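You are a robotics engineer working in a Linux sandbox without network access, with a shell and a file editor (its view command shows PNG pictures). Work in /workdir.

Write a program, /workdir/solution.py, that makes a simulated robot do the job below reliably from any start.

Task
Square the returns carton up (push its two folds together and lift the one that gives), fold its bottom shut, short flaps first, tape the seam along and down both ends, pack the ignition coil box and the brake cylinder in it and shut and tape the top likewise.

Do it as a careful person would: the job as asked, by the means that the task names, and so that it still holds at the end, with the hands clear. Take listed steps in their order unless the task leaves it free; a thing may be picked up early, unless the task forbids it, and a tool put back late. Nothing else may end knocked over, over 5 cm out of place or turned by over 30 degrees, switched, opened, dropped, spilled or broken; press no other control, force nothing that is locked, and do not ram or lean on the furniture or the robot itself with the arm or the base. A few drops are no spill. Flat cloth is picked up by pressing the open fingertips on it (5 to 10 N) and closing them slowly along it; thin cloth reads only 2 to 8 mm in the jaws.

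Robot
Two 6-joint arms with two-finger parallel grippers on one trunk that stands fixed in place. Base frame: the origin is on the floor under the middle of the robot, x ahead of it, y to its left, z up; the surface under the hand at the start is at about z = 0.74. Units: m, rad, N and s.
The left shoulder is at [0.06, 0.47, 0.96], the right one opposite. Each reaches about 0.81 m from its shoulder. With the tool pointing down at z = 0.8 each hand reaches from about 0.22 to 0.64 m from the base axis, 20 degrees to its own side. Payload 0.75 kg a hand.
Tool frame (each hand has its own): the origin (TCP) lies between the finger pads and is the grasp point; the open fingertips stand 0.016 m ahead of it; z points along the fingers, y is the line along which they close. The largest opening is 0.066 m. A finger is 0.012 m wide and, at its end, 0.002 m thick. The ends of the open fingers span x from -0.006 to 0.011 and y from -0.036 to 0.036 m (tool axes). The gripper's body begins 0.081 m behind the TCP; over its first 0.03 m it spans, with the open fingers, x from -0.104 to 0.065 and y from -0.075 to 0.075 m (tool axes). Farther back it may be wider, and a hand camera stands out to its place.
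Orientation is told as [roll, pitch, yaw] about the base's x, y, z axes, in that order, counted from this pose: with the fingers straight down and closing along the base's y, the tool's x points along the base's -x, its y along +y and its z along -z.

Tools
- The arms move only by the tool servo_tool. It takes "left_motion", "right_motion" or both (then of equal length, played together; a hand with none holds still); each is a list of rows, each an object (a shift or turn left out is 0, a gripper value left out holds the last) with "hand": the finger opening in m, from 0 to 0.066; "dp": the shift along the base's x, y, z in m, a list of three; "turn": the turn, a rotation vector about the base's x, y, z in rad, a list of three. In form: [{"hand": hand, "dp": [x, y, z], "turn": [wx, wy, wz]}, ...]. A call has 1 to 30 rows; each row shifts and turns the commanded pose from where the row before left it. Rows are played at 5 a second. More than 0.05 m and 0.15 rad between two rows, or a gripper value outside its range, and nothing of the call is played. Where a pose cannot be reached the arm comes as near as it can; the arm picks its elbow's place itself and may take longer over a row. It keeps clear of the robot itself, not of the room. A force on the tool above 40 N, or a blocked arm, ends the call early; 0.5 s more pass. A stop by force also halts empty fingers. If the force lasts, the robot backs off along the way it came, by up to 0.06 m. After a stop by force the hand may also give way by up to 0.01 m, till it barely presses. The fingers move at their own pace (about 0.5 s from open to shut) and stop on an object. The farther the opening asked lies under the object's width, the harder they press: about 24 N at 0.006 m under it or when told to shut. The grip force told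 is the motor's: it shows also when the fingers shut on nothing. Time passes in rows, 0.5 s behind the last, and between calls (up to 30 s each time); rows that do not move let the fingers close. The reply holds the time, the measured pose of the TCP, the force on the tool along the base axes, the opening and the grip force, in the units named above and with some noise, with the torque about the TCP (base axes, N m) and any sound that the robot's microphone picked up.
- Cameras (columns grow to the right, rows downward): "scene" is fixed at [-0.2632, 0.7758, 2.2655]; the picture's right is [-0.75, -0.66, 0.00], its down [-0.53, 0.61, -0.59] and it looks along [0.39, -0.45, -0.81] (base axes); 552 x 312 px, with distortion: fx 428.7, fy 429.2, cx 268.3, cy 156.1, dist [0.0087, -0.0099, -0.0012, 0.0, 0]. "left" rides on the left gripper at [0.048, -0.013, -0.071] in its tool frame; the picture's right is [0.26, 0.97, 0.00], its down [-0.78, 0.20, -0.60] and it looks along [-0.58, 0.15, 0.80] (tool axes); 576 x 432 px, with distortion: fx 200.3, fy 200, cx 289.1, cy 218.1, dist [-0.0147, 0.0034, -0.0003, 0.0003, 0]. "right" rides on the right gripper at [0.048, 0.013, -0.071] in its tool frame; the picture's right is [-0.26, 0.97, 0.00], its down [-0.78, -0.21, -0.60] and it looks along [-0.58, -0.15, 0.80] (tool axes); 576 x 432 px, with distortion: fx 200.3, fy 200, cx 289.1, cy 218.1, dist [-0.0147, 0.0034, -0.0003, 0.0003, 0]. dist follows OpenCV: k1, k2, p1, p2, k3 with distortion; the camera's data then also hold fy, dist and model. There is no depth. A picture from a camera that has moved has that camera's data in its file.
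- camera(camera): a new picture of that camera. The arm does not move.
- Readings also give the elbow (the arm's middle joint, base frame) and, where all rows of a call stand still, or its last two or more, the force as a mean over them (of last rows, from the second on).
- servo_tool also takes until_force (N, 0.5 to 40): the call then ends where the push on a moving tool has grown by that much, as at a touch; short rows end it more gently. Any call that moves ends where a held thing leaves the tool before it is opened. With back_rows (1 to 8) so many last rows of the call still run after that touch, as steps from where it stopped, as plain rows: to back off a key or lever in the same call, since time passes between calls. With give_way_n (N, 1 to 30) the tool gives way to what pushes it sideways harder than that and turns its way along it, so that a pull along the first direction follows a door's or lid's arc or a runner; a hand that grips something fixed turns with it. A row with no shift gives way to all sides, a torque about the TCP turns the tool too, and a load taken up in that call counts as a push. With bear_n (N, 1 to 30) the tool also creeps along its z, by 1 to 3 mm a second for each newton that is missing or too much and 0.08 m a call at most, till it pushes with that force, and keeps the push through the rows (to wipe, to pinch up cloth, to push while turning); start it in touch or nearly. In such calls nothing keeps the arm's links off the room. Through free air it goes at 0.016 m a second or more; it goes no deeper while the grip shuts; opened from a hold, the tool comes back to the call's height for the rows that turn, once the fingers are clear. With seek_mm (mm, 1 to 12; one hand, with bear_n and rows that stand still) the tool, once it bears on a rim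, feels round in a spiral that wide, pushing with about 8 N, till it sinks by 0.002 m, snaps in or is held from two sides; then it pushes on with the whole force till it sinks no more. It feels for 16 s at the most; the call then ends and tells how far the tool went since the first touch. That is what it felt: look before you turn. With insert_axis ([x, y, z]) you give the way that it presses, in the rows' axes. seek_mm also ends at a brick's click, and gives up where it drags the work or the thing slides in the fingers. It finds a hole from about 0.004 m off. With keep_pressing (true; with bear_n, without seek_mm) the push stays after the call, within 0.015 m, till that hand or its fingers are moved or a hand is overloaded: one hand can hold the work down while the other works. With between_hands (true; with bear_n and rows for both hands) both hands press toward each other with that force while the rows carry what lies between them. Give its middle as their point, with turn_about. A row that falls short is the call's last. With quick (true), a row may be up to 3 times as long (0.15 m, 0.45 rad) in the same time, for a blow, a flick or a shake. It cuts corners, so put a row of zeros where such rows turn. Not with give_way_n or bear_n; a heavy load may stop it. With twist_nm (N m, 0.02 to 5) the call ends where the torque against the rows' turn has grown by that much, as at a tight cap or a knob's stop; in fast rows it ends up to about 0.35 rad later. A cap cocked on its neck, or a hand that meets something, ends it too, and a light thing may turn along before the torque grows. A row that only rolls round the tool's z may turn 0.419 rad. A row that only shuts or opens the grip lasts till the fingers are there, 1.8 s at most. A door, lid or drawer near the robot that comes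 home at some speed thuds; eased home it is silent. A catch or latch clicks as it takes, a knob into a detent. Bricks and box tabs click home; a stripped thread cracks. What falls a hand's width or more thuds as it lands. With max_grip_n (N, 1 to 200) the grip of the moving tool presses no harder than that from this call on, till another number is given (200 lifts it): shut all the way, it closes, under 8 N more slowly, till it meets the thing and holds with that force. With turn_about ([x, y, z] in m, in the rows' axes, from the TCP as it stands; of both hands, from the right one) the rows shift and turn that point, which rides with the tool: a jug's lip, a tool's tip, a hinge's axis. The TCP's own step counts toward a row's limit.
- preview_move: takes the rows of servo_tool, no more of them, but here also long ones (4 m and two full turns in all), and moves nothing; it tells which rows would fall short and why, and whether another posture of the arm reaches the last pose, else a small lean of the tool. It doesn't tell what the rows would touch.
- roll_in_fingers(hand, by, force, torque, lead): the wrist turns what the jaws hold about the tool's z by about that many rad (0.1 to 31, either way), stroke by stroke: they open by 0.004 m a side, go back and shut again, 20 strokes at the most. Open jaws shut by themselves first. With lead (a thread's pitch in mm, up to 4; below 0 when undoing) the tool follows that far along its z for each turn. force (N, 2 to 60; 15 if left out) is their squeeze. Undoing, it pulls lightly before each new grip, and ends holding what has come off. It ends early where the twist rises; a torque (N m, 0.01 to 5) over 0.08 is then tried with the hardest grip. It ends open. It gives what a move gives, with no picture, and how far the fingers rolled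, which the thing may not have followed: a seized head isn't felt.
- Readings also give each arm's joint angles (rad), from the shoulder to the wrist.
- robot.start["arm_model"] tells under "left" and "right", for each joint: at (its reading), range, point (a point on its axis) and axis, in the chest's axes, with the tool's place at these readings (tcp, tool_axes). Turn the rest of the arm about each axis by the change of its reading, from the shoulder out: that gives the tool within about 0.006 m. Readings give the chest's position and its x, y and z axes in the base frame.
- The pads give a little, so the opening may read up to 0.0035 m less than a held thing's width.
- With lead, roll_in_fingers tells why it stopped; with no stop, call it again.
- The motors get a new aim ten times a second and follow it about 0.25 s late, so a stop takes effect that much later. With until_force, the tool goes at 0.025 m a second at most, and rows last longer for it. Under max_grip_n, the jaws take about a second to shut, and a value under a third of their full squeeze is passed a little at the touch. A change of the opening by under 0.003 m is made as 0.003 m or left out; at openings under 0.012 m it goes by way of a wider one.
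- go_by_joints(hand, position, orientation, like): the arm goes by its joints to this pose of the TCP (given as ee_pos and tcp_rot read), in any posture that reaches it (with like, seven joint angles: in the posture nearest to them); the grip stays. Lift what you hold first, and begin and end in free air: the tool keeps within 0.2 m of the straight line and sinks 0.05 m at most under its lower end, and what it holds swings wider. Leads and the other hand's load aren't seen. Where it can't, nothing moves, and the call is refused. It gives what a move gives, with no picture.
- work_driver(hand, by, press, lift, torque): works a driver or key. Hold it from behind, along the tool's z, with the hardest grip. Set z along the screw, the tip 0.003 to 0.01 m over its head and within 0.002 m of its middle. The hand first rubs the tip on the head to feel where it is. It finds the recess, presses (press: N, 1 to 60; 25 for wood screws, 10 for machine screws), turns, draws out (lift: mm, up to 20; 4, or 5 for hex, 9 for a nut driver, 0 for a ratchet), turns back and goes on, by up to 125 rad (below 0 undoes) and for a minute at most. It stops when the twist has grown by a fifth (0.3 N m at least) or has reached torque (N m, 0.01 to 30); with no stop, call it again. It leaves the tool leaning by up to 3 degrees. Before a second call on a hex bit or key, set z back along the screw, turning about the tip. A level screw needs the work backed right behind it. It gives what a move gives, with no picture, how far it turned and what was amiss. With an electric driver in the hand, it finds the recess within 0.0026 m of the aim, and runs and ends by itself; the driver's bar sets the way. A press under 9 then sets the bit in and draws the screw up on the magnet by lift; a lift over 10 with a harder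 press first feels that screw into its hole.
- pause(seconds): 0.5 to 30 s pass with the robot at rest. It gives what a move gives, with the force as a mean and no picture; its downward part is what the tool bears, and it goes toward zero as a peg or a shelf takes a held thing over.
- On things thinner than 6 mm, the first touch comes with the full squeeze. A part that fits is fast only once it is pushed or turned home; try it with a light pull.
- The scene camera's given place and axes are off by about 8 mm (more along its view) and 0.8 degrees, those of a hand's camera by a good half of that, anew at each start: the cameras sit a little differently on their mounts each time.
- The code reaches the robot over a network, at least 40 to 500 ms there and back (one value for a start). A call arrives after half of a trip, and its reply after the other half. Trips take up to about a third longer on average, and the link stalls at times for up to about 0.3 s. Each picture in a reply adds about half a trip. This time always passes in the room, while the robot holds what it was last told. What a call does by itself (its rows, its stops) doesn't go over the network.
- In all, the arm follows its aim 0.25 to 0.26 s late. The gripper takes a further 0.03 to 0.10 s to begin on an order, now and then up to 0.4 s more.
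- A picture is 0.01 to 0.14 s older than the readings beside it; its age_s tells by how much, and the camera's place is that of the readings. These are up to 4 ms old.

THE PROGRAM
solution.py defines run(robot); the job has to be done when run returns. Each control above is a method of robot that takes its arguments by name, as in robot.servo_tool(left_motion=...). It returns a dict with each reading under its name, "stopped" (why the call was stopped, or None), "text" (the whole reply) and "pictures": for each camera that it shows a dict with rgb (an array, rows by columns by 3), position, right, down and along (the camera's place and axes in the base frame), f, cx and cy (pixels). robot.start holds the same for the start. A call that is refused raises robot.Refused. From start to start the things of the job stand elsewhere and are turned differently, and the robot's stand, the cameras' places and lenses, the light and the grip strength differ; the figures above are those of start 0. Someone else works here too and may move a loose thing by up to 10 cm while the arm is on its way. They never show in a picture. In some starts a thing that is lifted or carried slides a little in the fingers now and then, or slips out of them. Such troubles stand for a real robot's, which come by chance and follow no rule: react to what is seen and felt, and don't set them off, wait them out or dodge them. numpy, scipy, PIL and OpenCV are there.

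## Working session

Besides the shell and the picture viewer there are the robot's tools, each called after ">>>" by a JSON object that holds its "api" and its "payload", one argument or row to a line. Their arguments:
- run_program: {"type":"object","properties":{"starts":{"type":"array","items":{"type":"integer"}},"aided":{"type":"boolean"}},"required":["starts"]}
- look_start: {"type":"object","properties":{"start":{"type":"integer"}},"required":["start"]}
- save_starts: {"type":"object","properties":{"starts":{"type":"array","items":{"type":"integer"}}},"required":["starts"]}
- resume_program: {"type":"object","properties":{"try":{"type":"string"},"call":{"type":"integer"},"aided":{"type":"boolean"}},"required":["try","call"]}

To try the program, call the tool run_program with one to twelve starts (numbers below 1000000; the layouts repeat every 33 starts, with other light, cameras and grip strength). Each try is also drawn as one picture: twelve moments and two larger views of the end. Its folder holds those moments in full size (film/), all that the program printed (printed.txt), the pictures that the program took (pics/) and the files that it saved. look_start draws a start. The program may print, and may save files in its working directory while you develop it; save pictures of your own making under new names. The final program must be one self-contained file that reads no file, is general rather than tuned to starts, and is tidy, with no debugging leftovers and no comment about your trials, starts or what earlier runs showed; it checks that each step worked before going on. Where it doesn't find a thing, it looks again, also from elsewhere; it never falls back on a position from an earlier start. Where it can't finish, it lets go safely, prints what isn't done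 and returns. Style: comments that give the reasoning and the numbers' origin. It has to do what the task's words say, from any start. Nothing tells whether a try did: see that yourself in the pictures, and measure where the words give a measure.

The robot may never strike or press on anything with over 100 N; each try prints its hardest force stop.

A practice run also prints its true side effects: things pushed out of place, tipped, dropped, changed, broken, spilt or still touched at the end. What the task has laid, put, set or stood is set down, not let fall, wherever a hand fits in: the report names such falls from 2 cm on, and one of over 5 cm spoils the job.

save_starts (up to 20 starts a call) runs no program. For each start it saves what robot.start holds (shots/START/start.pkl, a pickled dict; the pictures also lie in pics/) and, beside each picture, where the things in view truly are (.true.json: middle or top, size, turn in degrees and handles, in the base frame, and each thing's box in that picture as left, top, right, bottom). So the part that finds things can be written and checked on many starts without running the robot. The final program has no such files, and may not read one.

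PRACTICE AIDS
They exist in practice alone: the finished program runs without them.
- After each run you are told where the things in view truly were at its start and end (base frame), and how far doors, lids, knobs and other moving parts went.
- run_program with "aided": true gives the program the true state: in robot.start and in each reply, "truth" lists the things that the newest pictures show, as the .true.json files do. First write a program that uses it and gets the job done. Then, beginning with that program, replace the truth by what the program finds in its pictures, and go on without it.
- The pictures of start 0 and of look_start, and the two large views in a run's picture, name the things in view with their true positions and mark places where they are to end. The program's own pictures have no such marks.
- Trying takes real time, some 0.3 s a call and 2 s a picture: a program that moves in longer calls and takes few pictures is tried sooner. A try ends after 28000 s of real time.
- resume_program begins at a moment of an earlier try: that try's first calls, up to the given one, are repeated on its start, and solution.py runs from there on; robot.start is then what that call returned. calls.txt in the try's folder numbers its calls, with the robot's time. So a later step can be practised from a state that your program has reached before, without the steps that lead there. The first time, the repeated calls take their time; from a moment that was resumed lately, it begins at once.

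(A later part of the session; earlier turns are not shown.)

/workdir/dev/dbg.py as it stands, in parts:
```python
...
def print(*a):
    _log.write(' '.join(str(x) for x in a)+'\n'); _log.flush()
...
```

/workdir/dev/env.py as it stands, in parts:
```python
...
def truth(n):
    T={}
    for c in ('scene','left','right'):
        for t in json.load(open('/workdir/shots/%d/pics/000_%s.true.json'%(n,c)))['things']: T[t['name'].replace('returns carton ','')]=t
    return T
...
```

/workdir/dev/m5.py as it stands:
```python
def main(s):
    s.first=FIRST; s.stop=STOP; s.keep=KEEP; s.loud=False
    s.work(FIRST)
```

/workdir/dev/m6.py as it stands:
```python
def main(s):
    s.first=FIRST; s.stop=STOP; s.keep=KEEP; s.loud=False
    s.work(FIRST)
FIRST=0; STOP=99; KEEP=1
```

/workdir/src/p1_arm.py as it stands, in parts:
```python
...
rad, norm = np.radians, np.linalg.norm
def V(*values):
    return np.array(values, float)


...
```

```bash
cd /workdir; cat dev/harness.py; cat dev/go.sh; cat dev/mk.py
```

```text
# ======================= development only
import pickle, base64, traceback, time, zlib
np.set_printoptions(suppress=True,precision=4,linewidth=250)
_log=open('log.txt','w'); _n=[0]; _loud=open('loud.txt','w')
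def LOG(*a):
    for f in (_log,_loud): f.write(' '.join(str(x) for x in a)+'\n'); f.flush()
def mm(v): return ','.join('%d'%round(1000*x) for x in v)
def TRACE(views,scene,points,edges,miss):
    boxes,poses=scene; _n[0]+=1
    for i,view in enumerate(views[:3]):
        im=view.rgb[:,:,::-1].copy(); k,n,uv,w,free=edges[i]; m=view.pixels(located(boxes,points,k),poses[i])
        for j in range(len(k)):
            cv2.circle(im,tuple(int(round(t)) for t in m[j]),1,((0,255,0) if free[j] else (255,255,0)) if w[j]>0 and abs(miss[i][j])<1.5 else (0,0,255) if free[j] else (255,0,255),-1)
        cv2.imwrite('fit%03d_%d.jpg'%(DEV[0].n,i),im)
DEV=[None,None]; RAW=[]
def SAVE(name,im): cv2.imwrite('%s%03d.jpg'%(name,DEV[0].n),im)
class Dev(Job):
    loud=False; raw=False; hp=None
    def call(s,tool,**kw):
        r=super().call(tool,**kw); s.n+=1; s.note(r); DEV[1]=r
        x=[l for l in r['text'].split('\n') if l and not l.startswith(('taken','left_','right_','chest','t: ','truth','stops so far')) and (s.raw or 'joints allow' not in l)]
        hp=[l for l in x if l.startswith('hardest press')]
        if hp==s.hp: x=[l for l in x if l not in hp]
        elif hp: s.hp=hp
        if x and all(l.startswith('heard') and 'thud' not in l and 'crack' not in l for l in x): _loud.write('      '+x[0]+'\n')
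        elif x: LOG('  NOTE #%d'%s.n,[l.replace('; the commanded pose is now the measured one','').replace(' (the readings are from after the stop)','')[:200] for l in x],*(['w',mm([s.width(h) for h in SIDE])] if r.get('stopped') else []))
        return r
    def play(s,paths,*a,**k):
        try: super().play(paths,*a,**k)
        finally:
            by=[x.name for x in traceback.extract_stack()[:-1] if x.name not in('play','through','to','by','hold','grip','press','w','persist')][-2:]
            o='#%d %s'%(s.n,'>'.join(by))
            for h in [h for h in SIDE if h in paths]: o+=' %s(%s) e%s F%s w%.0f'%(h[0].upper(),mm(s.pose(h)[0]),mm(s.lag(h)),mm(V(*s.reply[h+'_contact_force'])/1000),s.width(h)*1000)
            if RIGHT in s.holding and RIGHT in paths: o+=s.guntext()
            elif LEFT in s.holding or 'move_part' in by: o+=''.join(' %s(%s)y%d'%(n[0],mm(s.T[n]['centre']),s.T[n]['yaw']) for n in ('ignition coil box','brake cylinder') if n in s.seen)
            else: o+=s.real()
            _loud.write(o+'\n'); _loud.flush()
    def note(s,r):
        t=r.get('truth') or []; s.seen=[x['name'].replace('returns carton ','') for x in t]; s.T.update(zip(s.seen,t))
    def real(s):
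        T=s.T; o=''
        if 'left wall' in s.seen and 'right wall' in s.seen:
            a,b=(V(*T[n]['centre']) for n in ('left wall','right wall')); o+=' c(%s) y%.1f'%(mm((a+b)/2),(np.degrees(math.atan2(*(a-b)[1::-1])))%180-90)
        else:
            for n in ('left wall','right wall','back wall'):
                if n in s.seen: o+=' %s(%s)'%(n[0],mm(T[n]['centre'])); break
        for n in ['left wall','right wall','back wall']:
            if n in s.seen: o+=' W%g'%round(T[n]['now'] if n!='back wall' else 180-T[n]['now'],1); break
        for e in ['bottom','top']:
            o+=' '+e[0]+':'+','.join('%s%d'%(w[0],round(T[w+' '+e+' flap']['now'])) for w in ['left','right','front','back'] if w+' '+e+' flap' in s.seen)
        return o
    def tell(s,hands=(),tag=''):
        o='#%d t%.0f %s'%(s.n,s.reply['t'],tag)
        for h in hands: o+=' %s(%s) e%s F%s w%.0f'%(h[0].upper(),mm(s.pose(h)[0]),mm(s.lag(h)),mm(V(*s.reply[h+'_contact_force'])/1000),s.width(h)*1000)
        LOG(o+s.real())
    def dump(s,v):
        d={k:x for k,x in v.__dict__.items() if k not in('red','yellow','light','card')}; d['T']={k:s.T[k] for k in s.seen}; d['rgb']=cv2.imencode('.png',v.rgb)[1]; d['carton']=s.carton and (s.carton.standing,s.carton.state.copy()); d['things']=dict(s.things); d['by']=[x.name for x in traceback.extract_stack()[-6:-2]]; d['tool']={h:s.pose(h) for h in SIDE}; d['width']={h:s.width(h) for h in SIDE}
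        pickle.dump(d,open('view%03d.pkl'%s.n,'wb')); return v
    keep=False
    def picture(s,c):
        v=super().picture(c)
        return s.dump(v) if s.keep else v
    def gunpose(s):
        if 'red tape gun' not in s.seen: return None
        g=s.T['red tape gun']; p,R=s.pose(RIGHT); c=V(*g['centre']); h=V(*g['handles'][0])
        e=unit(c-h); n=unit(np.cross(e,R[:,1])); gx=turn(-n*.1808)@e; return h,np.column_stack([gx,np.cross(n,gx),n])
    def guntext(s):
        g=s.gunpose()
        if g is None: return ' unseen'
        p,R=chain(inverse(s.pose(RIGHT)),g); o=R.T@(.014*Z-p); r=chain(g,(ROLLER,np.eye(3))); r=chain(inverse(s.top()),r); a=-r[1][:,0]
        return ' p%.1f s%.1f tip %s w%.1f roller %s th%.0f'%(np.degrees(math.atan2(R[0,0],R[2,0])),np.degrees(math.asin(R[1,0])),mm(o),1000*s.width(RIGHT),mm(r[0]),np.degrees(math.atan2(a[2],-a[1])))
    def guntell(s,tag=''): LOG('   gun',tag,s.guntext())
    def model(s,tag=''):
        c=s.carton; LOG('   model',tag,'c(%s) y%.1f W%.1f'%(mm(c.pose()[0]),*c.state[3:5]),np.round(c.state[5:]).astype(int),'| true'+s.real())
    stop=99
    def persist(s,step,*a,**k):
        def w(*a):
            if s.n>s.n0: s.mark(step.__name__)
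            return step(*a)
        w.__name__=step.__name__; return super().persist(w,*a,**k)
    def stage(s,i,name):
        LOG('=====',i,name); s.now=i
        if i>=s.stop: s.mark('end'); raise SystemExit
    def mark(s,name):
        if 't' not in DEV[1]: s.call('pause',seconds=.5)
        d={k:v for k,v in s.__dict__.items() if k not in('robot','reply','views','gun','coil','brake','table','way_back')}; d['spots']={k:getattr(s,k).spot for k in ('gun','coil','brake')}; d['cells']=s.table and np.int8([s.table.cells,s.table.top])
        d['arm']={h:a.error for h,a in s.arm.items()}; d['carton']=s.carton and s.carton.__dict__
        pickle.dump(d,open('mark_%s_%d.pkl'%(name,s.n),'wb')); LOG('-',name,'#%d'%s.n,'t%.0f'%s.reply['t'])
def start_picture(robot): return dict(rgb=np.zeros((8,8,3),np.uint8),position=Z,right=X,down=Y,along=Z,f=1,cx=0,cy=0)
def run(robot):
    s=DEV[0]=Dev(robot); s.n=0; s.T={}; s.note(robot.start)
    if STATE:
        d=pickle.loads(zlib.decompress(base64.b64decode(STATE)))
        for h,e in d.pop('arm').items(): s.arm[h].error=e
        c=d.pop('carton')
        for k,v in d.pop('spots',{}).items(): getattr(s,k).spot=v
        if c: s.carton=Carton(0,0,0); s.carton.__dict__.update(c)
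        cells=d.pop('cells',None)
        if cells is not None: s.table=TableMap.__new__(TableMap); s.table.cells,s.table.top=cells[0],cells[1]>0; s.table.points=V(.1,-1.05,TABLE)+.005*np.stack([*np.indices((180,330)),np.zeros((180,330))],-1)
        s.__dict__.update(d)
    s.n0=s.n
    try: main(s)
    except SystemExit: pass
    except Exception: LOG('\n'.join(l for l in traceback.format_exc().split('\n') if '^' not in l and '~~' not in l)[-500:]); s.tell(SIDE)
#!/bin/bash
# go.sh first stop [run:start mark|call] : builds the whole job from stage 'first' (resumed from that run's mark) to stage 'stop'
cd /workdir/dev; (cat m5.py; echo "FIRST=$1; STOP=$2; KEEP=${KEEP:-1}") > m6.py
python3 mk.py m6.py $3 $4
"""mk.py main.py [run[:start] mark]  -> solution.py"""
import sys,glob,base64,zlib,py_compile
s=''.join(open(f).read() for f in sorted(glob.glob('/workdir/src/p[0-9]*.py')))+open('/workdir/dev/harness.py').read()+open('/workdir/dev/'+sys.argv[1]).read()
st=''
if len(sys.argv)>2:
    r=sys.argv[2].split(':'); f=sorted(glob.glob('/workdir/runs/%03d_start%s/mark_%s.pkl'%(int(r[0]),r[1] if len(r)>1 else '*',('*_%s' if sys.argv[3].isdigit() else '%s_*')%sys.argv[3])))[0]
    st=base64.b64encode(zlib.compress(open(f,'rb').read())).decode(); print('resume',f.split('/')[3],f.split('_')[-1][:-4])
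open('/workdir/solution.py','w').write(s+'\nSTATE=%r\n'%st); py_compile.compile('/workdir/solution.py',doraise=True)
```

```bash
cd /workdir; cat dev/fake.py; cat dev/m5.py; cd dev; cat > t41.py <<'E'
from plan import *
for n in range(33):
    T=truth(n)
    g=T.get('red tape gun')
    if not g: print(n,'none'); continue
    c=V(*g['centre']); h=V(*g['handles'][0]); e=(c-h)[:2]; yaw=np.degrees(math.atan2(e[1],e[0]))
    print(n,np.round(h,3),round(yaw),round(g['yaw']),round(norm(h[:2]-V(.06,-.47)),3), round(np.degrees(math.atan2(h[1]+.47,h[0]-.06))))
E
python3 t41.py; grep -E 'find tape|survey tape' ../runs/094_start*/log.txt | head -12
```

```text
"""Kinematic stand-in for the robot: checks code paths and reach offline."""
from env import *
class Fake:
    def __init__(s,n=0):
        s.start=start(n); s.q={h:np.delete(s.start[h+'_joint angles'],2) for h in SIDE}; s.arm={h:Arm(h) for h in SIDE}
        s.cmd={h:s.arm[h].told(s.q[h]-s.arm[h].give(s.q[h])[0]) for h in SIDE}; s.w={h:.066 for h in SIDE}; s.t=0; s.calls=0
    def reply(s):
        r={'stopped':None,'text':'','t':s.t}; s.calls+=1
        for h in SIDE: r[h+'_joint angles']=np.insert(s.q[h],2,0); r[h+'_width']=s.w[h]; r[h+'_contact_force']=r[h+'_torque']=[0,0,0]
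        return r
    def servo_tool(s,**kw):
        for h in SIDE:
            for row in kw.get(h+'_motion',[]):
                s.cmd[h]=s.cmd[h][0]+row['dp'],turn(row['turn'])@s.cmd[h][1]; s.w[h]=row.get('hand',s.w[h]); s.t+=.2
            q=s.arm[h].joints(s.cmd[h])
            if q is not None: s.q[h]=q+s.arm[h].give(q)[0]
        return s.reply()
    def camera(s,camera):
        r=s.reply(); r['pictures']={camera:s.start['pictures'][camera]}; return r

def main(s):
    s.first=FIRST; s.stop=STOP; s.keep=KEEP; s.loud=False
    s.work(FIRST)
0 none
1 none
2 none
3 none
4 none
5 none
6 none
7 none
8 none
9 none
10 none
11 none
12 none
13 none
14 none
15 none
16 none
17 none
18 none
19 none
20 none
21 none
22 none
23 none
24 none
25 none
26 none
27 none
28 none
29 none
30 none
31 none
32 none
../runs/094_start1/log.txt:  survey tape gun [ 0.3631 -0.7051 10.3915] 0.88
../runs/094_start1/log.txt:  find tape gun [ 0.3639 -0.7049  9.8766] 0.89
../runs/094_start1/log.txt:  find tape gun [ 0.3664 -0.7064 10.5157] 0.79
../runs/094_start1/log.txt:  find tape gun [ 0.367  -0.7069 10.4441] 0.89
../runs/094_start1/log.txt:  find tape gun [ 0.3624 -0.7082 11.4497] 0.8
../runs/094_start2/log.txt:  survey tape gun [  0.5541  -0.6407 -18.352 ] 0.83
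../runs/094_start2/log.txt:  find tape gun [  0.5535  -0.6377 -18.4533] 0.83
../runs/094_start3/log.txt:  survey tape gun [ 0.511  -0.8139  5.0358] 0.85
../runs/094_start3/log.txt:  find tape gun [ 0.5082 -0.8153  4.5926] 0.83
../runs/094_start3/log.txt:  find tape gun [ 0.5066 -0.8164  4.3985] 0.75
../runs/094_start4/log.txt:  survey tape gun [ 0.5412 -0.7107 22.3796] 0.87
../runs/094_start4/log.txt:  find tape gun [ 0.5405 -0.7113 22.4258] 0.89
```

```bash
cd /workdir; grep -E 'take_gun|tilt_gun|hang_gun|put_gun_back|see_grasp|gun_aside' runs/094_start7/loud.txt | cut -c1-210 | head -70
```

```text
#416 take_gun>travel R(650,-578,865) e1,2,-2 F12,-2,-2 w50 r(346,-326,876) W90.7 b:r98 t:r0
#417 ready_gun>take_gun R(648,-578,821) e0,2,-1 F0,0,2 w50 r(346,-326,876) W90.7 b:r98 t:r0
#419 take_gun>settle R(647,-578,817) e-1,2,-5 F-5,1,2 w50 b:r98 t:
#420 take_gun>settle R(646,-579,817) e-2,2,-5 F-9,1,1 w50 b:r98 t:
#421 take_gun>settle R(648,-580,819) e0,1,-3 F-3,1,2 w50 b:r98 t:
#422 take_gun>settle R(648,-581,820) e0,0,-2 F-2,0,-1 w50 b:r98 t:
#423 ready_gun>take_gun R(650,-585,787) e2,-4,10 F1,-1,2 w50 b: t:
#424 ready_gun>take_gun R(651,-584,786) e2,-3,9 F-7,1,8 w22 b: t:
#425 ready_gun>take_gun R(646,-582,890) e-2,-1,-7 F4,-1,-9 w22 p-37.2 s-0.8 tip 21,11,9 w21.6 roller 376,-568,-157 th137
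#426 ready_gun>tilt_gun R(501,-580,1061) e1,0,1 F9,-2,-3 w22 p-16.9 s-0.6 tip 23,7,14 w21.6 roller 233,-461,-43 th99
#427 ready_gun>tilt_gun R(501,-582,1077) e1,-2,1 F9,-2,-1 w22 p-6.9 s-0.3 tip 22,8,16 w21.6 roller 240,-464,-24 th99
#428 ready_gun>tilt_gun R(501,-582,1121) e1,-2,2 F8,-3,-1 w22 p2.4 s-0.4 tip 22,7,16 w21.8 roller 248,-465,27 th100
#429 ready_gun>tilt_gun R(502,-584,1171) e2,-4,-2 F4,-1,-6 w22 p17.7 s-0.1 tip 21,7,17 w21.6 roller 239,-463,68 th98
#430 ready_gun>tilt_gun R(501,-584,1172) e1,-4,-1 F3,-2,-5 w22 p17.9 s-0.6 tip 20,7,17 w21.6 roller 239,-466,70 th99
#431 gun_aside>travel R(451,-552,1153) e1,-2,3 F1,-1,-7 w22 p18.1 s-0.2 tip 17,7,18 w21.6 roller 123,-415,8 th94
#432 see_grasp>travel R(344,-316,1276) e-1,3,-2 F2,0,-7 w22 p18.0 s0.3 tip 17,4,16 w21.6 roller 63,-79,131 th72
  see_grasp [17.5 -0.3  7.2  0.3] 0.61
#436 gun_aside>travel R(450,-552,1154) e0,-2,4 F-6,1,-9 w22 p18.3 s-0.3 tip 14,6,18 w21.6 roller 37,-397,-6 th90
#437 ready_gun>tilt_gun R(501,-582,1060) e1,-2,0 F0,1,-2 w22 p18.2 s-0.1 tip 15,7,19 w21.6 roller 111,-441,-98 th91
#438 ready_gun>tilt_gun R(500,-583,1096) e0,-3,-2 F8,-2,-1 w22 p17.8 s-0.0 tip 18,6,18 w21.6 roller 183,-452,-43 th94
#439 ready_gun>tilt_gun R(501,-583,1184) e1,-3,-2 F2,-1,-7 w22 p17.6 s-0.5 tip 21,6,17 w21.6 roller 247,-465,88 th100
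#440 ready_gun>tilt_gun R(502,-583,1264) e2,-3,-2 F4,-1,-5 w22 p42.3 s-0.2 tip 17,6,18 w21.6 roller 234,-463,157 th98
#441 ready_gun>tilt_gun R(502,-583,1265) e2,-3,-1 F3,-1,-4 w22 p41.7 s-0.4 tip 18,7,18 w21.6 roller 236,-463,160 th98
#442 gun_aside>travel R(452,-552,1150) e2,-2,0 F-5,1,-9 w22 p42.1 s0.3 tip 4,6,20 w21.6 roller 32,-397,-15 th90
#443 see_grasp>travel R(343,-318,1276) e-2,2,-2 F1,1,-7 w22 p42.7 s0.3 tip 5,4,17 w21.6 roller -32,-77,112 th72
  see_grasp [43.1 -5.2  2.6  0.2] 0.67
#460 gun_aside>travel R(452,-551,1151) e2,-1,1 F0,0,0 w22 p42.0 s-0.6 tip 4,7,20 w21.6 roller 50,-399,-14 th90
#466 see_grasp>travel R(352,-318,1283) e-2,0,-1 F2,0,-5 w22 p42.1 s-0.2 tip 6,5,17 w21.6 roller -2,-83,117 th73
  see_grasp [42.9 -5.6  0.6 -0.6] 0.7
#501 put_gun_back>hang_gun R(400,-608,1083) e0,2,3 F-7,3,-8 w22 p15.2 s0.5 tip -6,6,17 w21.8 roller -154,-421,-45 th83
#502 return_gun>put_gun_back R(655,-590,1079) e0,0,0 F5,0,2 w0 p-42.4 s-49.4 tip 175,4,301 w0.0 roller 260,-514,-155 th-177
#537 take_gun>travel R(644,-434,867) e0,3,0 F1,0,2 w49 b(417,-193,876) W90.7 b:l94,r98,f91,b90 t:b2
#538 return_gun>take_gun R(643,-436,822) e-1,1,0 F1,0,3 w49 b(417,-193,876) W90.7 b:r98,f91,b90 t:b2
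#540 take_gun>settle R(644,-434,820) e-1,3,-2 F-2,-1,1 w49 b(417,-193,876) W90.7 b:r98,f91,b90 t:r0,b2
#541 take_gun>settle R(644,-437,820) e0,0,-2 F3,1,1 w49 b(417,-193,876) W90.7 b:r98,f91,b90 t:r0,b2
#542 take_gun>settle R(644,-437,820) e0,0,-2 F3,1,1 w49 b(417,-193,876) W90.7 b:r98,f91,b90 t:r0,b2
#543 take_gun>settle R(643,-438,819) e-1,-1,-3 F5,1,0 w49 b(417,-193,876) W90.7 b:r98,f91,b90 t:r0,b2
#544 return_gun>take_gun R(646,-437,785) e1,0,8 F0,1,2 w49 b(417,-193,876) W90.7 b:r98,f91,b90 t:r0,b2
#545 return_gun>take_gun R(647,-438,785) e2,-1,8 F-2,1,10 w22 b(417,-193,876) W90.7 b:r98,f91,b90 t:r0,b2
#546 return_gun>take_gun R(643,-437,892) e-1,0,-5 F4,1,-8 w22 p36.8 s0.5 tip 16,-11,-9 w21.8 roller 384,-437,-160 th148
#547 return_gun>tilt_gun R(504,-583,1063) e4,-3,3 F9,-2,-2 w22 p28.3 s-0.0 tip 17,7,0 w21.6 roller 98,-443,-93 th90
#548 return_gun>tilt_gun R(505,-583,1100) e5,-3,2 F8,-2,-1 w22 p28.3 s-0.3 tip 20,7,-1 w21.6 roller 171,-454,-43 th93
#549 return_gun>tilt_gun R(502,-583,1186) e2,-3,0 F3,0,-6 w22 p29.3 s-0.7 tip 23,7,-2 w21.6 roller 229,-466,78 th97
#550 return_gun>tilt_gun R(502,-582,1267) e2,-2,1 F2,-1,-6 w22 p56.3 s-0.4 tip 19,7,0 w21.6 roller 205,-461,143 th95
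#551 return_gun>tilt_gun R(502,-583,1268) e2,-3,2 F2,0,-5 w22 p56.4 s-0.4 tip 19,7,0 w21.6 roller 205,-461,144 th95
#552 gun_aside>travel R(450,-551,1153) e0,-1,3 F-3,2,-7 w22 p56.0 s0.8 tip 13,6,-1 w21.6 roller 2,-391,4 th87
#553 put_gun_back>hang_gun R(402,-609,1081) e2,1,1 F-8,4,-8 w22 p18.0 s0.4 tip 11,6,-3 w21.8 roller -136,-428,-37 th83
#554 return_gun>put_gun_back R(670,-588,1017) e3,2,2 F0,1,-1 w22 p24.2 s-0.4 tip 19,13,-5 w21.6 roller 353,-542,-99 th109
#556 return_gun>put_gun_back R(649,-579,781) e4,0,4 F-9,1,1 w22 p-60.0 s-1.3 tip 24,12,-15 w21.8 roller 406,-582,-159 th173
#557 put_gun_back>settle R(647,-579,777) e3,0,0 F-5,0,2 w22 p-62.4 s-0.8 tip 23,12,-14 w21.8 roller 406,-580,-157 th176
#558 return_gun>put_gun_back R(647,-579,770) e2,0,1 F-6,1,3 w22 p-63.8 s-1.4 tip 24,11,-15 w21.6 roller 404,-581,-158 th178
#559 return_gun>put_gun_back R(646,-582,770) e2,-3,1 F-4,1,2 w50 b: t:r0
#560 return_gun>put_gun_back R(643,-581,861) e-1,-2,2 F0,0,-4 w50 b:r98 t:r0
```

```bash
cd /workdir; ls runs/094_start7 | grep -v -E '^(mark_|fit|view)'; cat runs/094_start7/printed.txt; grep -E 'NOTE|TROUBLE' runs/094_start7/log.txt | cut -c1-250; echo; for s in 1 2 3 4 5; do grep -E 'ready_gun>take_gun' runs/094_start$s/loud.txt | cut -c1-100 | sed -n '2p;6p'; done
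```

```text
calls.txt
film
film.png
log.txt
loud.txt
pics
printed.txt
solution.py
Stopped, since the right hand cannot reach [ 0.33 -0.21  0.82]. Not done: shutting and taping the top
  NOTE #115 ['stopped in row 6 (left hand): the held thing left the tool'] w 0,0
!! TROUBLE clear_table a move was cut short (stopped in row 6 (left hand): the held thing left the tool; the commanded pose is now the measured one)
  NOTE #136 ['stopped in row 8 (left hand): the held thing left the tool'] w 0,0
!! TROUBLE clear_table a move was cut short (stopped in row 8 (left hand): the held thing left the tool; the commanded pose is now the measured one)
  NOTE #502 ['heard: thud', 'stopped in row 22 (right hand): the held thing left the tool'] w 0,0
!! TROUBLE return_gun a move was cut short (stopped in row 22 (right hand): the held thing left the tool; the commanded pose is now the measured one)
  NOTE #699 ['stopped in row 7 (left hand): the held thing left the tool'] w 26,0
  NOTE #807 ['stopped in row 2 (left hand): the force on the tool passed its limit at 40 N'] w 0,0
!! TROUBLE crease_flaps a move was cut short (stopped in row 2 (left hand): the force on the tool passed its limit at 40 N (the readings are from after the stop); the commanded pose is now the measured one)
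!! TROUBLE place_for_taping the right hand cannot reach [ 0.33 -0.21  0.82]
!! TROUBLE place_for_taping the right hand cannot reach [ 0.33 -0.21  0.82]
!! TROUBLE place_for_taping the right hand cannot reach [ 0.33 -0.21  0.82]

#297 ready_gun>take_gun R(371,-701,777) e-1,2,0 F1,0,3 w50 b:r94 t:
#642 ready_gun>take_gun R(378,-708,780) e3,-2,3 F1,-1,3 w50 b:r90 t:r94
#302 ready_gun>take_gun R(563,-641,783) e2,-1,6 F0,0,3 w50 b: t:
#323 ready_gun>take_gun R(516,-817,780) e0,-2,3 F-1,0,3 w50 b: t:
#317 ready_gun>take_gun R(547,-708,782) e-1,0,5 F0,0,2 w50 b: t:
#679 ready_gun>take_gun R(552,-717,788) e2,-4,11 F2,-2,3 w50 b: t:
#303 ready_gun>take_gun R(557,-765,780) e1,-2,3 F1,0,2 w50 b: t:
```

```bash
cd /workdir; awk '/===== 8/,/===== 10/' runs/094_start7/loud.txt | grep -v -E 'look>travel|park>travel|settle|touch' | cut -c1-200
```

```text
===== 8 packing the brake cylinder
- pack #628 t1421
  see_carton 0.8 132 [98]
   model  c(346,-2,792) y-0.4 W90.9 [ 86  94  86  91 -25  -2 -23   0] | true c(340,-6,792) y-1.2 W90.7 b:l93,r94,f90,b90 t:l1,r0,f-25,b-22
  see_packed brake cylinder [ 0.2776 -0.1444  9.4444] 0.0
  find brake cylinder [ 0.4977  0.2472 -7.1332] 0.8
  plan brake cylinder [ 0.4977  0.2472 -7.1332] (array([ 0.3324, -0.0447, -0.4276]), np.float64(0.0033), array([ 0.  , -0.17, -0.98]))
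#644 move_part>travel L(499,258,862) e0,-1,0 F-6,2,1 w50 i(522,335,767)y-1 b(496,248,755)y172
  still there brake cylinder 0.84 837
#646 pack>move_part L(498,251,775) e0,2,-1 F2,-1,2 w50 i(522,335,767)y-1 b(496,248,755)y172
#647 pack>move_part L(497,249,771) e-1,0,-1 F-2,3,4 w50 i(522,335,767)y-1 b(496,248,755)y172
#648 pack>move_part L(497,250,771) e-1,0,-1 F0,0,8 w40 i(522,335,767)y-1 b(496,246,755)y172
#649 pack>move_part L(498,250,771) e0,0,-1 F0,0,7 w40 i(522,335,767)y-1 b(496,246,755)y172
#650 pack>move_part L(498,259,858) e-1,1,-4 F1,0,-9 w40 i(522,335,767)y-1 b(497,255,841)y171
#651 set_down>travel L(328,-45,992) e-4,-3,-2 F-8,15,-9 w40 i(522,335,767)y-1 b(326,-47,977)y178
#652 move_part>set_down L(335,-40,798) e3,3,-1 F0,-1,-1 w40 i(522,335,767)y-1 b(333,-42,783)y178
#653 move_part>set_down L(334,-38,789) e2,4,-4 F-4,6,-1 w40 i(522,335,767)y-1 b(332,-41,774)y178
#660 move_part>set_down L(332,-44,790) e0,-1,0 F2,-4,-1 w52 i(522,335,767)y-1 b(330,-44,763)y178
#661 move_part>set_down L(333,-48,1009) e0,-6,15 F-6,11,-4 w52 i(522,335,767)y-1 b(330,-44,763)y178
- pack #661 t1484
  see_carton 0.73 125 [79]
   model  c(346,-2,792) y-0.5 W91.0 [ 86  94  86  91 -24  -1 -23   0] | true c(340,-6,792) y-1.2 W90.7 b:l92,r90,f90,b90 t:l1,r0,f-25,b-22
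  see_packed brake cylinder [ 0.3305 -0.0454  0.0562] 0.75
===== 9 packing the ignition coil box
- pack #672 t1506
  see_carton 0.84 138 [111]
   model  c(346,-2,792) y-0.6 W91.0 [ 86  94  86  91 -23  -1 -23   0] | true c(340,-6,792) y-1.2 W90.7 b:l92,r90,f90,b90 t:l1,r0,f-25,b-22
  see_packed ignition coil box [ 0.3016 -0.0903 68.4048] -0.88
  find ignition coil box [ 0.5238  0.3394 -0.7654] 0.69
  plan ignition coil box [ 0.5238  0.3394 -0.7654] (array([ 0.3588,  0.0123, -0.599 ]), np.float64(0.014), array([ 0.,  0., -1.]))
#689 move_part>travel L(524,341,875) e0,2,1 F-6,1,0 w66 i(522,335,767)y-1 b(330,-44,763)y178
  still there ignition coil box 0.9 1455
#695 pack>move_part L(522,340,792) e-1,1,5 F1,1,3 w66 i(522,335,767)y-1 b(330,-44,763)y178
#696 pack>move_part L(523,340,786) e-1,0,2 F1,0,2 w66 i(522,335,767)y-1 b(330,-44,763)y178
#697 pack>move_part L(522,340,783) e-2,0,-1 F-7,2,3 w49 i(522,336,767)y-1 b(330,-44,763)y178
#698 pack>move_part L(522,340,783) e-2,0,-1 F-6,1,4 w49 i(522,336,767)y-1 b(330,-44,763)y178
  NOTE #699 ['stopped in row 7 (left hand): the held thing left the tool'] w 26,0
#700 pack>move_part L(527,337,883) e3,-3,9 F5,-2,-3 w0 i(522,336,767)y-2 b(330,-44,763)y178
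#701 set_down>travel L(357,14,1005) e-1,1,0 F-9,13,-5 w0 i(522,336,767)y-2 b(330,-44,763)y178
#702 move_part>set_down L(360,14,813) e1,2,3 F0,-2,3 w0 i(522,336,767)y-2 b(330,-44,763)y178
#703 move_part>set_down L(360,14,802) e1,2,-2 F-2,5,2 w0 i(522,336,767)y-2 b(330,-44,763)y178
#709 move_part>set_down L(357,12,801) e-2,0,0 F2,-3,-1 w12 i(522,336,767)y-2 b(330,-44,763)y178
#710 move_part>set_down L(359,6,1014) e0,-6,9 F-5,8,-2 w12 i(522,336,767)y-2 b(330,-44,763)y178
- pack #710 t1580
  see_carton 0.81 120 [92]
   model  c(345,-2,792) y-0.5 W90.5 [ 86  94  86  90 -22   0 -23   0] | true c(340,-6,792) y-1.2 W90.7 b:l92,r90,f90,b90 t:l1,r0,f-25,b-22
  see_packed ignition coil box [ 0.3024 -0.0888 68.6846] -0.88
  find ignition coil box [  0.339  -0.088 -40.599] 0.0
  find ignition coil box [ 0.354 -0.088 -0.599] 0.0
  find ignition coil box [ 0.5235  0.3386 -1.2048] 0.59
  find ignition coil box [ 0.5241  0.3409 -1.0421] 0.68
  plan ignition coil box [ 0.5241  0.3409 -1.0421] (array([ 0.3586,  0.0118, -0.466 ]), np.float64(0.0138), array([ 0.,  0., -1.]))
#741 move_part>travel L(525,341,874) e0,0,0 F-8,2,0 w66 i(522,336,767)y-2 b(330,-44,763)y178
  still there ignition coil box 0.91 1478
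#743 pack>move_part L(524,342,787) e-1,1,0 F1,0,3 w66 i(522,336,767)y-2 b(330,-44,763)y178
#744 pack>move_part L(523,342,782) e-1,2,-2 F-1,-1,4 w66 i(522,336,767)y-2 b(330,-44,763)y178
#745 pack>move_part L(524,341,782) e0,0,-2 F5,-2,4 w49 i(522,337,767)y-1 b(330,-44,763)y178
#746 pack>move_part L(524,341,782) e0,0,-2 F4,-1,4 w49 i(522,337,767)y-1 b(330,-44,763)y178
#747 pack>move_part L(524,341,869) e0,0,-5 F2,-1,-8 w49 i(522,338,853)y-2 b(330,-44,763)y178
#748 set_down>travel L(357,10,1002) e-1,-2,-3 F-9,12,-9 w49 i(355,7,988)y-2 b(330,-44,763)y178
#749 move_part>set_down L(359,14,811) e0,2,1 F1,-1,0 w49 i(355,11,797)y0 b(330,-44,763)y178
#750 move_part>set_down L(359,13,803) e0,2,-1 F-1,3,-1 w49 i(356,11,788)y-1 b(330,-44,763)y178
#759 move_part>set_down L(357,11,796) e-1,-1,0 F3,-3,0 w62 i(354,5,773)y0 b(330,-44,763)y178
#760 move_part>set_down L(355,6,1013) e-4,-6,8 F-7,10,-3 w62 i(354,5,773)y0 b(330,-44,763)y178
- pack #760 t1700
  see_carton 0.83 120 [95]
   model  c(346,-2,792) y-0.5 W90.6 [ 86  94  86  90 -21   0 -23  -1] | true c(340,-6,792) y-1.2 W90.7 b:l90,r90,f90,b90 t:l1,r0,f-25,b-22
  see_packed ignition coil box [0.3576 0.0059 2.249 ] 0.39
===== 10 shutting and taping the top
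```

```bash
cd /workdir; awk '/===== 10/,0' runs/094_start7/loud.txt | grep -v -E 'look>travel|park>travel|settle' | cut -c1-230 | head -70; cat src/p6_flaps.py
```

```text
===== 10 shutting and taping the top
- seal #772 t1729
- crease_flaps #772 t1729
  see_carton 0.83 133 [38, 106, 103]
   model  c(346,-1,792) y-0.6 W90.9 [ 86  94  86  90 -26   0 -23   0] | true c(340,-6,792) y-1.2 W90.7 b:l90,r90,f90,b90 t:l1,r0,f-25,b-22
#779 fold_pair>travel L(343,183,983) e-2,1,1 F1,0,3 w0 c(340,-6,792) y-1.2 W90.7 b:l90,r90,f90,b90 t:l1,r0,f-25,b-22
#780 fold_pair>travel R(343,-186,981) e0,-1,-2 F1,0,2 w0 c(340,-6,792) y-1.2 W90.7 b:l90,r90,f90,b90 t:l1,r0,f-25,b-22
#781 fold_short_flaps>fold_pair L(348,148,900) e0,1,1 F-2,3,2 w0 R(345,-152,900) e1,-2,1 F1,0,3 w0 c(340,-6,792) y-1.2 W90.7 b:l90,r90,f90,b90 t:l1,r0,f-25,b-22
#782 fold_short_flaps>fold_pair L(350,123,901) e3,4,-3 F-3,9,2 w0 R(350,-124,902) e5,-2,-1 F-4,-10,2 w0 c(340,-6,792) y-1.2 W90.7 b:l90,r90,f90,b90 t:l13,r17,f-25,b-22
   fold 15 [6. 6.] [0.003 0.001]
#783 fold_short_flaps>fold_pair L(351,101,888) e5,6,-5 F-4,10,2 w0 R(349,-102,891) e5,-3,-2 F-4,-10,3 w0 c(340,-6,792) y-1.2 W90.7 b:l90,r90,f90,b90 t:l42,r44,f-25,b-22
   fold 45 [7.2 6.4] [0.001 0.001]
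#784 fold_short_flaps>fold_pair L(351,85,866) e5,7,-6 F-4,10,5 w0 R(350,-86,870) e6,-4,-2 F-3,-8,5 w0 c(340,-6,792) y-1.2 W90.7 b:l90,r90,f90,b90 t:l75,r73,f-25,b-22
   fold 75 [7.5 6.9] [-0.005 -0.001]
#785 fold_short_flaps>fold_pair L(351,79,844) e5,5,-2 F-4,7,6 w0 R(349,-81,845) e5,-4,-2 F-3,-7,5 w0 c(340,-6,792) y-1.2 W90.7 b:l90,r90,f90,b90 t:l108,r107,f-25,b-22
   fold 105 [5.7 6.4] [-0.004 -0.003]
#786 fold_short_flaps>fold_pair L(349,81,826) e3,2,-1 F-3,5,5 w0 R(348,-82,830) e4,0,3 F-2,-5,8 w0 c(340,-6,792) y-1.2 W90.7 b:l90,r90,f90,b90 t:l132,r126,f-25,b-22
   fold 130 [4.2 5.3] [-0.002  0.002]
#787 fold_short_flaps>fold_pair L(342,86,815) e-4,-2,-2 F1,-4,5 w0 R(349,-83,830) e4,8,13 F4,10,19 w0 c(340,-6,792) y-0.9 W90.7 b:l90,r90,f90,b90 t:l144,r126,f-25,b-22
   fold 145 [3.4 6.1] [0.001 0.014]
#788 fold_short_flaps>fold_pair L(344,92,811) e-3,-3,0 F-5,2,2 w0 R(346,-87,830) e2,12,18 F5,16,13 w0 c(339,-10,792) y-1.4 W90.7 b:l90,r90,f90,b90 t:l158,r126,f-25,b-22
   fold 156 [ 3.7 11.8] [0.003 0.018]
#790 fold_short_flaps>fold_pair L(345,92,811) e-2,-4,0 F-2,0,2 w0 R(346,-88,829) e2,10,18 F4,13,13 w0 c(339,-11,792) y-1.4 W90.7 b:l90,r90,f90,b90 t:l159,r127,f-25,b-22
#791 fold_short_flaps>fold_pair L(347,86,880) e0,1,-1 F6,-6,-2 w0 R(344,-87,883) e0,1,1 F6,6,-2 w0 c(339,-11,792) y-1.4 W90.7 b:l90,r90,f90,b90 t:l97,r76,f-25,b-22
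#792 fold_short_flaps>fold_pair L(350,126,974) e0,0,1 F1,-1,-4 w0 R(342,-127,971) e0,2,-2 F0,2,-4 w0 c(339,-11,792) y-1.4 W90.7 b:l90,r90,f90,b90 t:l97,r76,f-25,b-22
  see_carton 0.74 119 [77]
   model  c(345,-7,791) y-0.3 W89.2 [ 86  94  86  90 -25  92 -23  96] | true c(339,-11,792) y-1.4 W90.7 b:l90,r90,f90,b90 t:l97,r76,f-25,b-22
#799 fold_pair>travel L(202,31,955) e0,1,-1 F1,-1,3 w0 c(339,-11,792) y-1.4 W90.7 b:l90,r90,f90,b90 t:l97,r76,f-25,b-22
#800 fold_pair>travel R(487,-40,954) e0,3,-2 F-6,-4,0 w0 c(339,-11,792) y-1.4 W90.7 b:l90,r90,f90,b90 t:l97,r76,f-25,b-22
#801 fold_long_flaps>fold_pair L(203,-15,911) e-6,-5,8 F-6,12,13 w0 R(491,-10,907) e11,-7,5 F-4,-7,4 w0 c(340,-12,792) y-1.4 W90.7 b:l90,r90,f90,b90 t:l97,r76,f-25,b-20
#802 fold_long_flaps>fold_pair L(245,-9,918) e10,1,0 F-6,4,0 w0 R(447,-2,916) e-7,2,-2 F11,7,-2 w0 c(340,-12,792) y-1.4 W90.7 b:l90,r90,f90,b90 t:l97,r76,f3,b6
   fold -15 [6. 6.] [-0.009 -0.006]
#803 fold_long_flaps>fold_pair L(253,-9,917) e3,1,-4 F-6,8,3 w0 R(436,-4,920) e-3,-1,-1 F11,6,-1 w0 c(338,-14,792) y-2.6 W90.7 b:l90,r90,f90,b90 t:l97,r76,f7,b13
   fold -2 [3.  3.6] [-0.003 -0.003]
#804 fold_long_flaps>fold_pair L(255,-13,918) e-9,-2,-4 F-11,10,6 w0 R(434,-9,924) e9,-7,2 F15,7,0 w0 c(338,-17,792) y-3.3 W90.6 b:l90,r90,f90,b90 t:l97,r76,f8,b14
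   fold 10 [3. 3.] [0.008 0.009]
#805 fold_long_flaps>fold_pair L(256,-17,918) e-18,-6,-2 F-16,12,9 w0 R(434,-15,924) e19,-13,4 F20,5,3 w0 c(338,-21,792) y-4.0 W90.6 b:l90,r90,f90,b90 t:l97,r77,f8,b14
   fold 18 [6.3 6.8] [0.016 0.019]
#806 fold_long_flaps>fold_pair L(258,-21,919) e-25,-10,1 F-23,16,16 w0 R(434,-22,923) e28,-20,6 F22,3,6 w0 c(339,-25,792) y-5.2 W90.6 b:l90,r90,f90,b90 t:l97,r77,f8,b15
   fold 26 [12.8 14.4] [0.023 0.028]
  NOTE #807 ['stopped in row 2 (left hand): the force on the tool passed its limit at 40 N'] w 0,0
#807 fold_long_flaps>fold_pair L(256,-26,919) e0,0,0 F1,-2,2 w0 R(438,-29,925) e0,0,0 F-2,0,-1 w0 c(342,-32,792) y-5.7 W90.7 b:l90,r90,f90,b90 t:l97,r78,f8,b13
!! TROUBLE crease_flaps a move was cut short (stopped in row 2 (left hand): the force on the tool passed its limit at 40 N (the readings are from after the stop); the commanded pose is now the measured one)
#808 retreat>retreat L(256,-26,920) e0,0,2 F1,-4,-3 w0 c(342,-32,792) y-5.7 W90.7 b:l90,r90,f90,b90 t:l97,r78,f8,b12
#809 retreat>retreat R(438,-28,926) e1,1,2 F2,1,-4 w0 c(342,-32,792) y-5.7 W90.7 b:l90,r90,f90,b90 t:l97,r76,f6,b12
#810 retreat>retreat L(261,-6,1051) e3,-1,10 F0,-1,-4 w0 c(342,-32,792) y-5.7 W90.6 b:l90,r90,f90,b90 t:l97,r76,f6,b3
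#811 retreat>retreat R(433,-45,1058) e-2,4,12 F2,1,-3 w0 c(342,-32,792) y-5.7 W90.6 b:l90,r90,f90,b90 t:l97,r76,f0,b3
- crease_flaps #813 t1833
  see_carton 0.75 120 [-26, -25, 80]
   model  c(348,-29,791) y-4.5 W89.0 [86 94 86 90 -1 92  2 97] | true c(342,-32,792) y-5.7 W90.6 b:l90,r90,f90,b90 t:l97,r76,f0,b3
#820 fold_pair>travel L(357,154,977) e-3,0,-4 F0,1,3 w0 c(342,-32,792) y-5.7 W90.6 b:l90,r90,f90,b90 t:l97,r76,f0,b3
#821 fold_pair>travel R(333,-213,981) e0,-1,0 F0,1,3 w0 c(342,-32,792) y-5.7 W90.6 b:l90,r90,f90,b90 t:l97,r76,f0,b3
#822 fold_short_flaps>fold_pair L(361,121,902) e2,1,4 F-4,5,1 w0 R(334,-177,897) e-2,0,-1 F0,0,3 w0 c(342,-32,792) y-5.7 W90.6 b:l90,r90,f90,b90 t:l97,r76,f0,b3
#823 fold_short_flaps>fold_pair L(352,87,901) e-5,-5,0 F-4,5,0 w0 R(337,-144,905) e-2,5,3 F-4,-4,0 w0 c(342,-32,792) y-5.7 W90.6 b:l90,r90,f90,b90 t:l97,r76,f0,b3
   fold 15 [6. 6.] [-0.005 -0.004]
#824 fold_short_flaps>fold_pair L(352,67,889) e-4,-1,-1 F-6,5,0 w0 R(340,-123,891) e-1,2,0 F-4,-4,2 w0 c(342,-32,792) y-5.7 W90.6 b:l90,r90,f90,b90 t:l97,r76,f0,b3
   fold 45 [3.9 4.5] [-0.002 -0.001]
#825 fold_short_flaps>fold_pair L(354,53,867) e-1,2,-4 F-5,6,1 w0 R(341,-109,868) e0,0,-2 F-4,-4,-1 w0 c(342,-32,792) y-5.7 W90.6 b:l90,r90,f90,b90 t:l97,r76,f0,b3
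   fold 75 [3.2 4.1] [-0.003 -0.002]
#826 fold_short_flaps>fold_pair L(354,49,844) e0,3,-1 F-5,7,1 w0 R(342,-105,844) e0,-2,-1 F-4,-7,3 w0 c(342,-32,792) y-5.7 W90.6 b:l90,r90,f90,b90 t:l108,r108,f0,b3
   fold 105 [3.  3.3] [-0.002 -0.002]
#827 fold_short_flaps>fold_pair L(355,53,825) e0,2,0 F-4,6,3 w0 R(342,-107,829) e1,2,4 F-4,-4,6 w0 c(342,-32,792) y-5.7 W90.6 b:l90,r90,f90,b90 t:l132,r126,f0,b3
   fold 130 [3. 3.] [-0.001  0.004]
#828 fold_short_flaps>fold_pair L(353,60,817) e-1,-1,2 F6,-11,-1 w0 R(339,-117,816) e-1,0,1 F4,9,-1 w0 c(342,-32,792) y-5.7 W90.6 b:l90,r90,f90,b90 t:l144,r146,f0,b3
   fold 145 [3.  4.7] [0.002 0.001]
#829 fold_short_flaps>fold_pair L(353,68,810) e-3,0,0 F6,-11,-2 w0 R(339,-125,811) e-1,0,1 F3,9,-2 w0 c(342,-32,792) y-5.7 W90.6 b:l90,r90,f90,b90 t:l156,r157,f0,b3
   fold 156 [3.7 5. ] [0.    0.001]
#831 fold_short_flaps>fold_pair L(354,69,812) e-2,0,2 F2,-6,-2 w0 R(339,-126,811) e-1,-1,1 F2,5,0 w0 c(342,-32,792) y-5.7 W90.6 b:l90,r90,f90,b90 t:l156,r158,f0,b3
#832 fold_short_flaps>fold_pair L(356,58,880) e1,1,0 F6,-7,-3 w0 R(341,-114,880) e0,1,0 F4,6,-3 w0 c(342,-32,792) y-5.7 W90.6 b:l90,r90,f90,b90 t:l97,r96,f0,b3
#833 fold_short_flaps>fold_pair L(358,98,970) e-2,-1,-1 F1,-1,-5 w0 R(339,-157,974) e0,-1,3 F1,1,-5 w0 c(342,-32,792) y-5.7 W90.6 b:l90,r90,f90,b90 t:l97,r96,f0,b3


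# ---------------------------------------------------------------------------------------------- the flaps

END, EDGE = (LONG + BOARD) / 2, (SHORT + BOARD) / 2  # from the middle to the hinges of the short and long flaps


class Flaps(Tube):

    def top(self):
        """A frame in the middle of the standing carton's upper end, level with the long flaps' hinges."""
        p, R = self.carton.pose()
        return p + Z * HINGE[0], R

    def fold_pair(self, poses, normal, start, angles, wait):
        """Folds two flaps at once, so that the pushes cancel. poses(angle, radius) are the hands' on the flaps, and
        they push along normal(hand, angle). A hand that stays behind would slide to the hinge and lose its lever,
        so it then pushes harder. A crease keeps 0.6 of its angle once it has been held for some seconds."""
        for h, pose in poses(start, .08).items():
            self.travel(h, backed(pose, .06), 0)
        self.to(poses(start), .012, free=True)
        force = dict.fromkeys(SIDE, 6.)
        for angle in angles:
            self.to(poses(angle), .006, push={h: force[h] * normal(h, angle) for h in SIDE})
            behind = {h: -self.lag(h) @ normal(h, angle) for h in SIDE}
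            LOG('   fold', angle, np.round([*force.values()], 1), np.round([*behind.values()], 3))
            if max(behind.values()) > .03:
                raise Trouble('a flap jams')
            force = {h: np.clip(force[h] + 400 * behind[h], 3, 15) for h in SIDE}
        self.hold(SIDE, 5 * wait)
        self.through({h: [poses(a)[h] for a in np.linspace(angles[-1], .4 * angles[-1], 4)] for h in SIDE}, .008, free=True)
        self.to({h: backed(self.aim[h], .1) for h in SIDE}, .02, free=True)

    def fold_short_flaps(self):
        """Folded to 154 degrees, which upright fingers just allow, they stay flat by themselves. The grippers'
        bodies, 0.1 m behind the tips, pass between the long flaps with only 10 mm to spare, so a hand whose tip
        has slid sideways leans back toward the middle."""
        top = self.top()

        def poses(angle, radius=.05):
            point = V(0, END, HINGE[1] - HINGE[0]) + radius * heading(-90, 90 - angle) + .005 * heading(90, angle)
            lean = np.interp(angle, (60, 130), (25, 0))
            slid = {h: np.clip(self.lag(h) @ top[1][:, 0], -.012, .012) for h in SIDE}
            return {h: tip_at(top, point * V(1, side, 1), frame(heading(-90 * side, lean - 90) + X * slid[h] / .1, -Y * side))
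                    for h, side in SIDE.items()}

        self.fold_pair(poses, lambda h, angle: -top[1] @ heading(90 * SIDE[h], angle), -18,
                       (15, 45, 75, 105, 130, 145, 156), 8)
        self.carton = self.carton.but(short=92)

    def fold_long_flaps(self, sense=1):
        """Inward, or with sense -1 outward, which makes room for the gripper. The left hand takes the near flap and
        the right hand the far one, each leaning to its own side."""
        top, now = self.top(), self.carton.state[[9 + FAR, 9 + NEAR]]
        if sense > 0:
            start, angles = now.min() - 16, [a for a in (-15, -2, 10, 18, 26, 34, 42, 52, 64, 77, 90) if a > now.min()]
        else:
            start, angles = now.max() + 14, (-8, -20, -32, -45)

        def poses(angle, radius=.068):
            point = V(-EDGE, -.015, 0) + radius * heading(0, 90 - angle) + .005 * sense * heading(180, angle)
            return {h: tip_at(top, point * V(side, side, 1), frame(heading(-90 * side, -48 if sense > 0 else -57), Z))
                    for h, side in SIDE.items()}

        self.fold_pair(poses, lambda h, angle: -sense * top[1] @ heading(90 + 90 * SIDE[h], angle), start, angles, 12)
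        self.carton = self.carton.but(long=.6 * angles[-1])

    def on_seam(self, height):
        return tip_at(self.top(), V(0, .045, height), frame(heading(-90, -46), Z))

    def on_near_flap(self, height):
        return tip_at(self.top(), V(-.064, .05, height), frame(-heading(137, 49), -Z))

    def hold_flaps(self):
        """The left hand's open fingers come down on both long flaps and press them flat."""
        self.travel(LEFT, self.on_seam(.08), OPEN)
        self.to({LEFT: self.on_seam(.055)}, .01, free=True)
        self.to({LEFT: self.on_seam(.006)}, .005, push={LEFT: -14 * Z})
        self.carton = self.carton.but(long=90)

    def anchor(self):
        """The left hand presses on the near flap, out of the gun's way, so that the carton does not slide."""
        self.travel(LEFT, self.on_near_flap(.04), 0)
        self.to({LEFT: self.on_near_flap(.011)}, .008, free=True)
        self.to({LEFT: self.on_near_flap(.005)}, .001, push={LEFT: -20 * Z})
```

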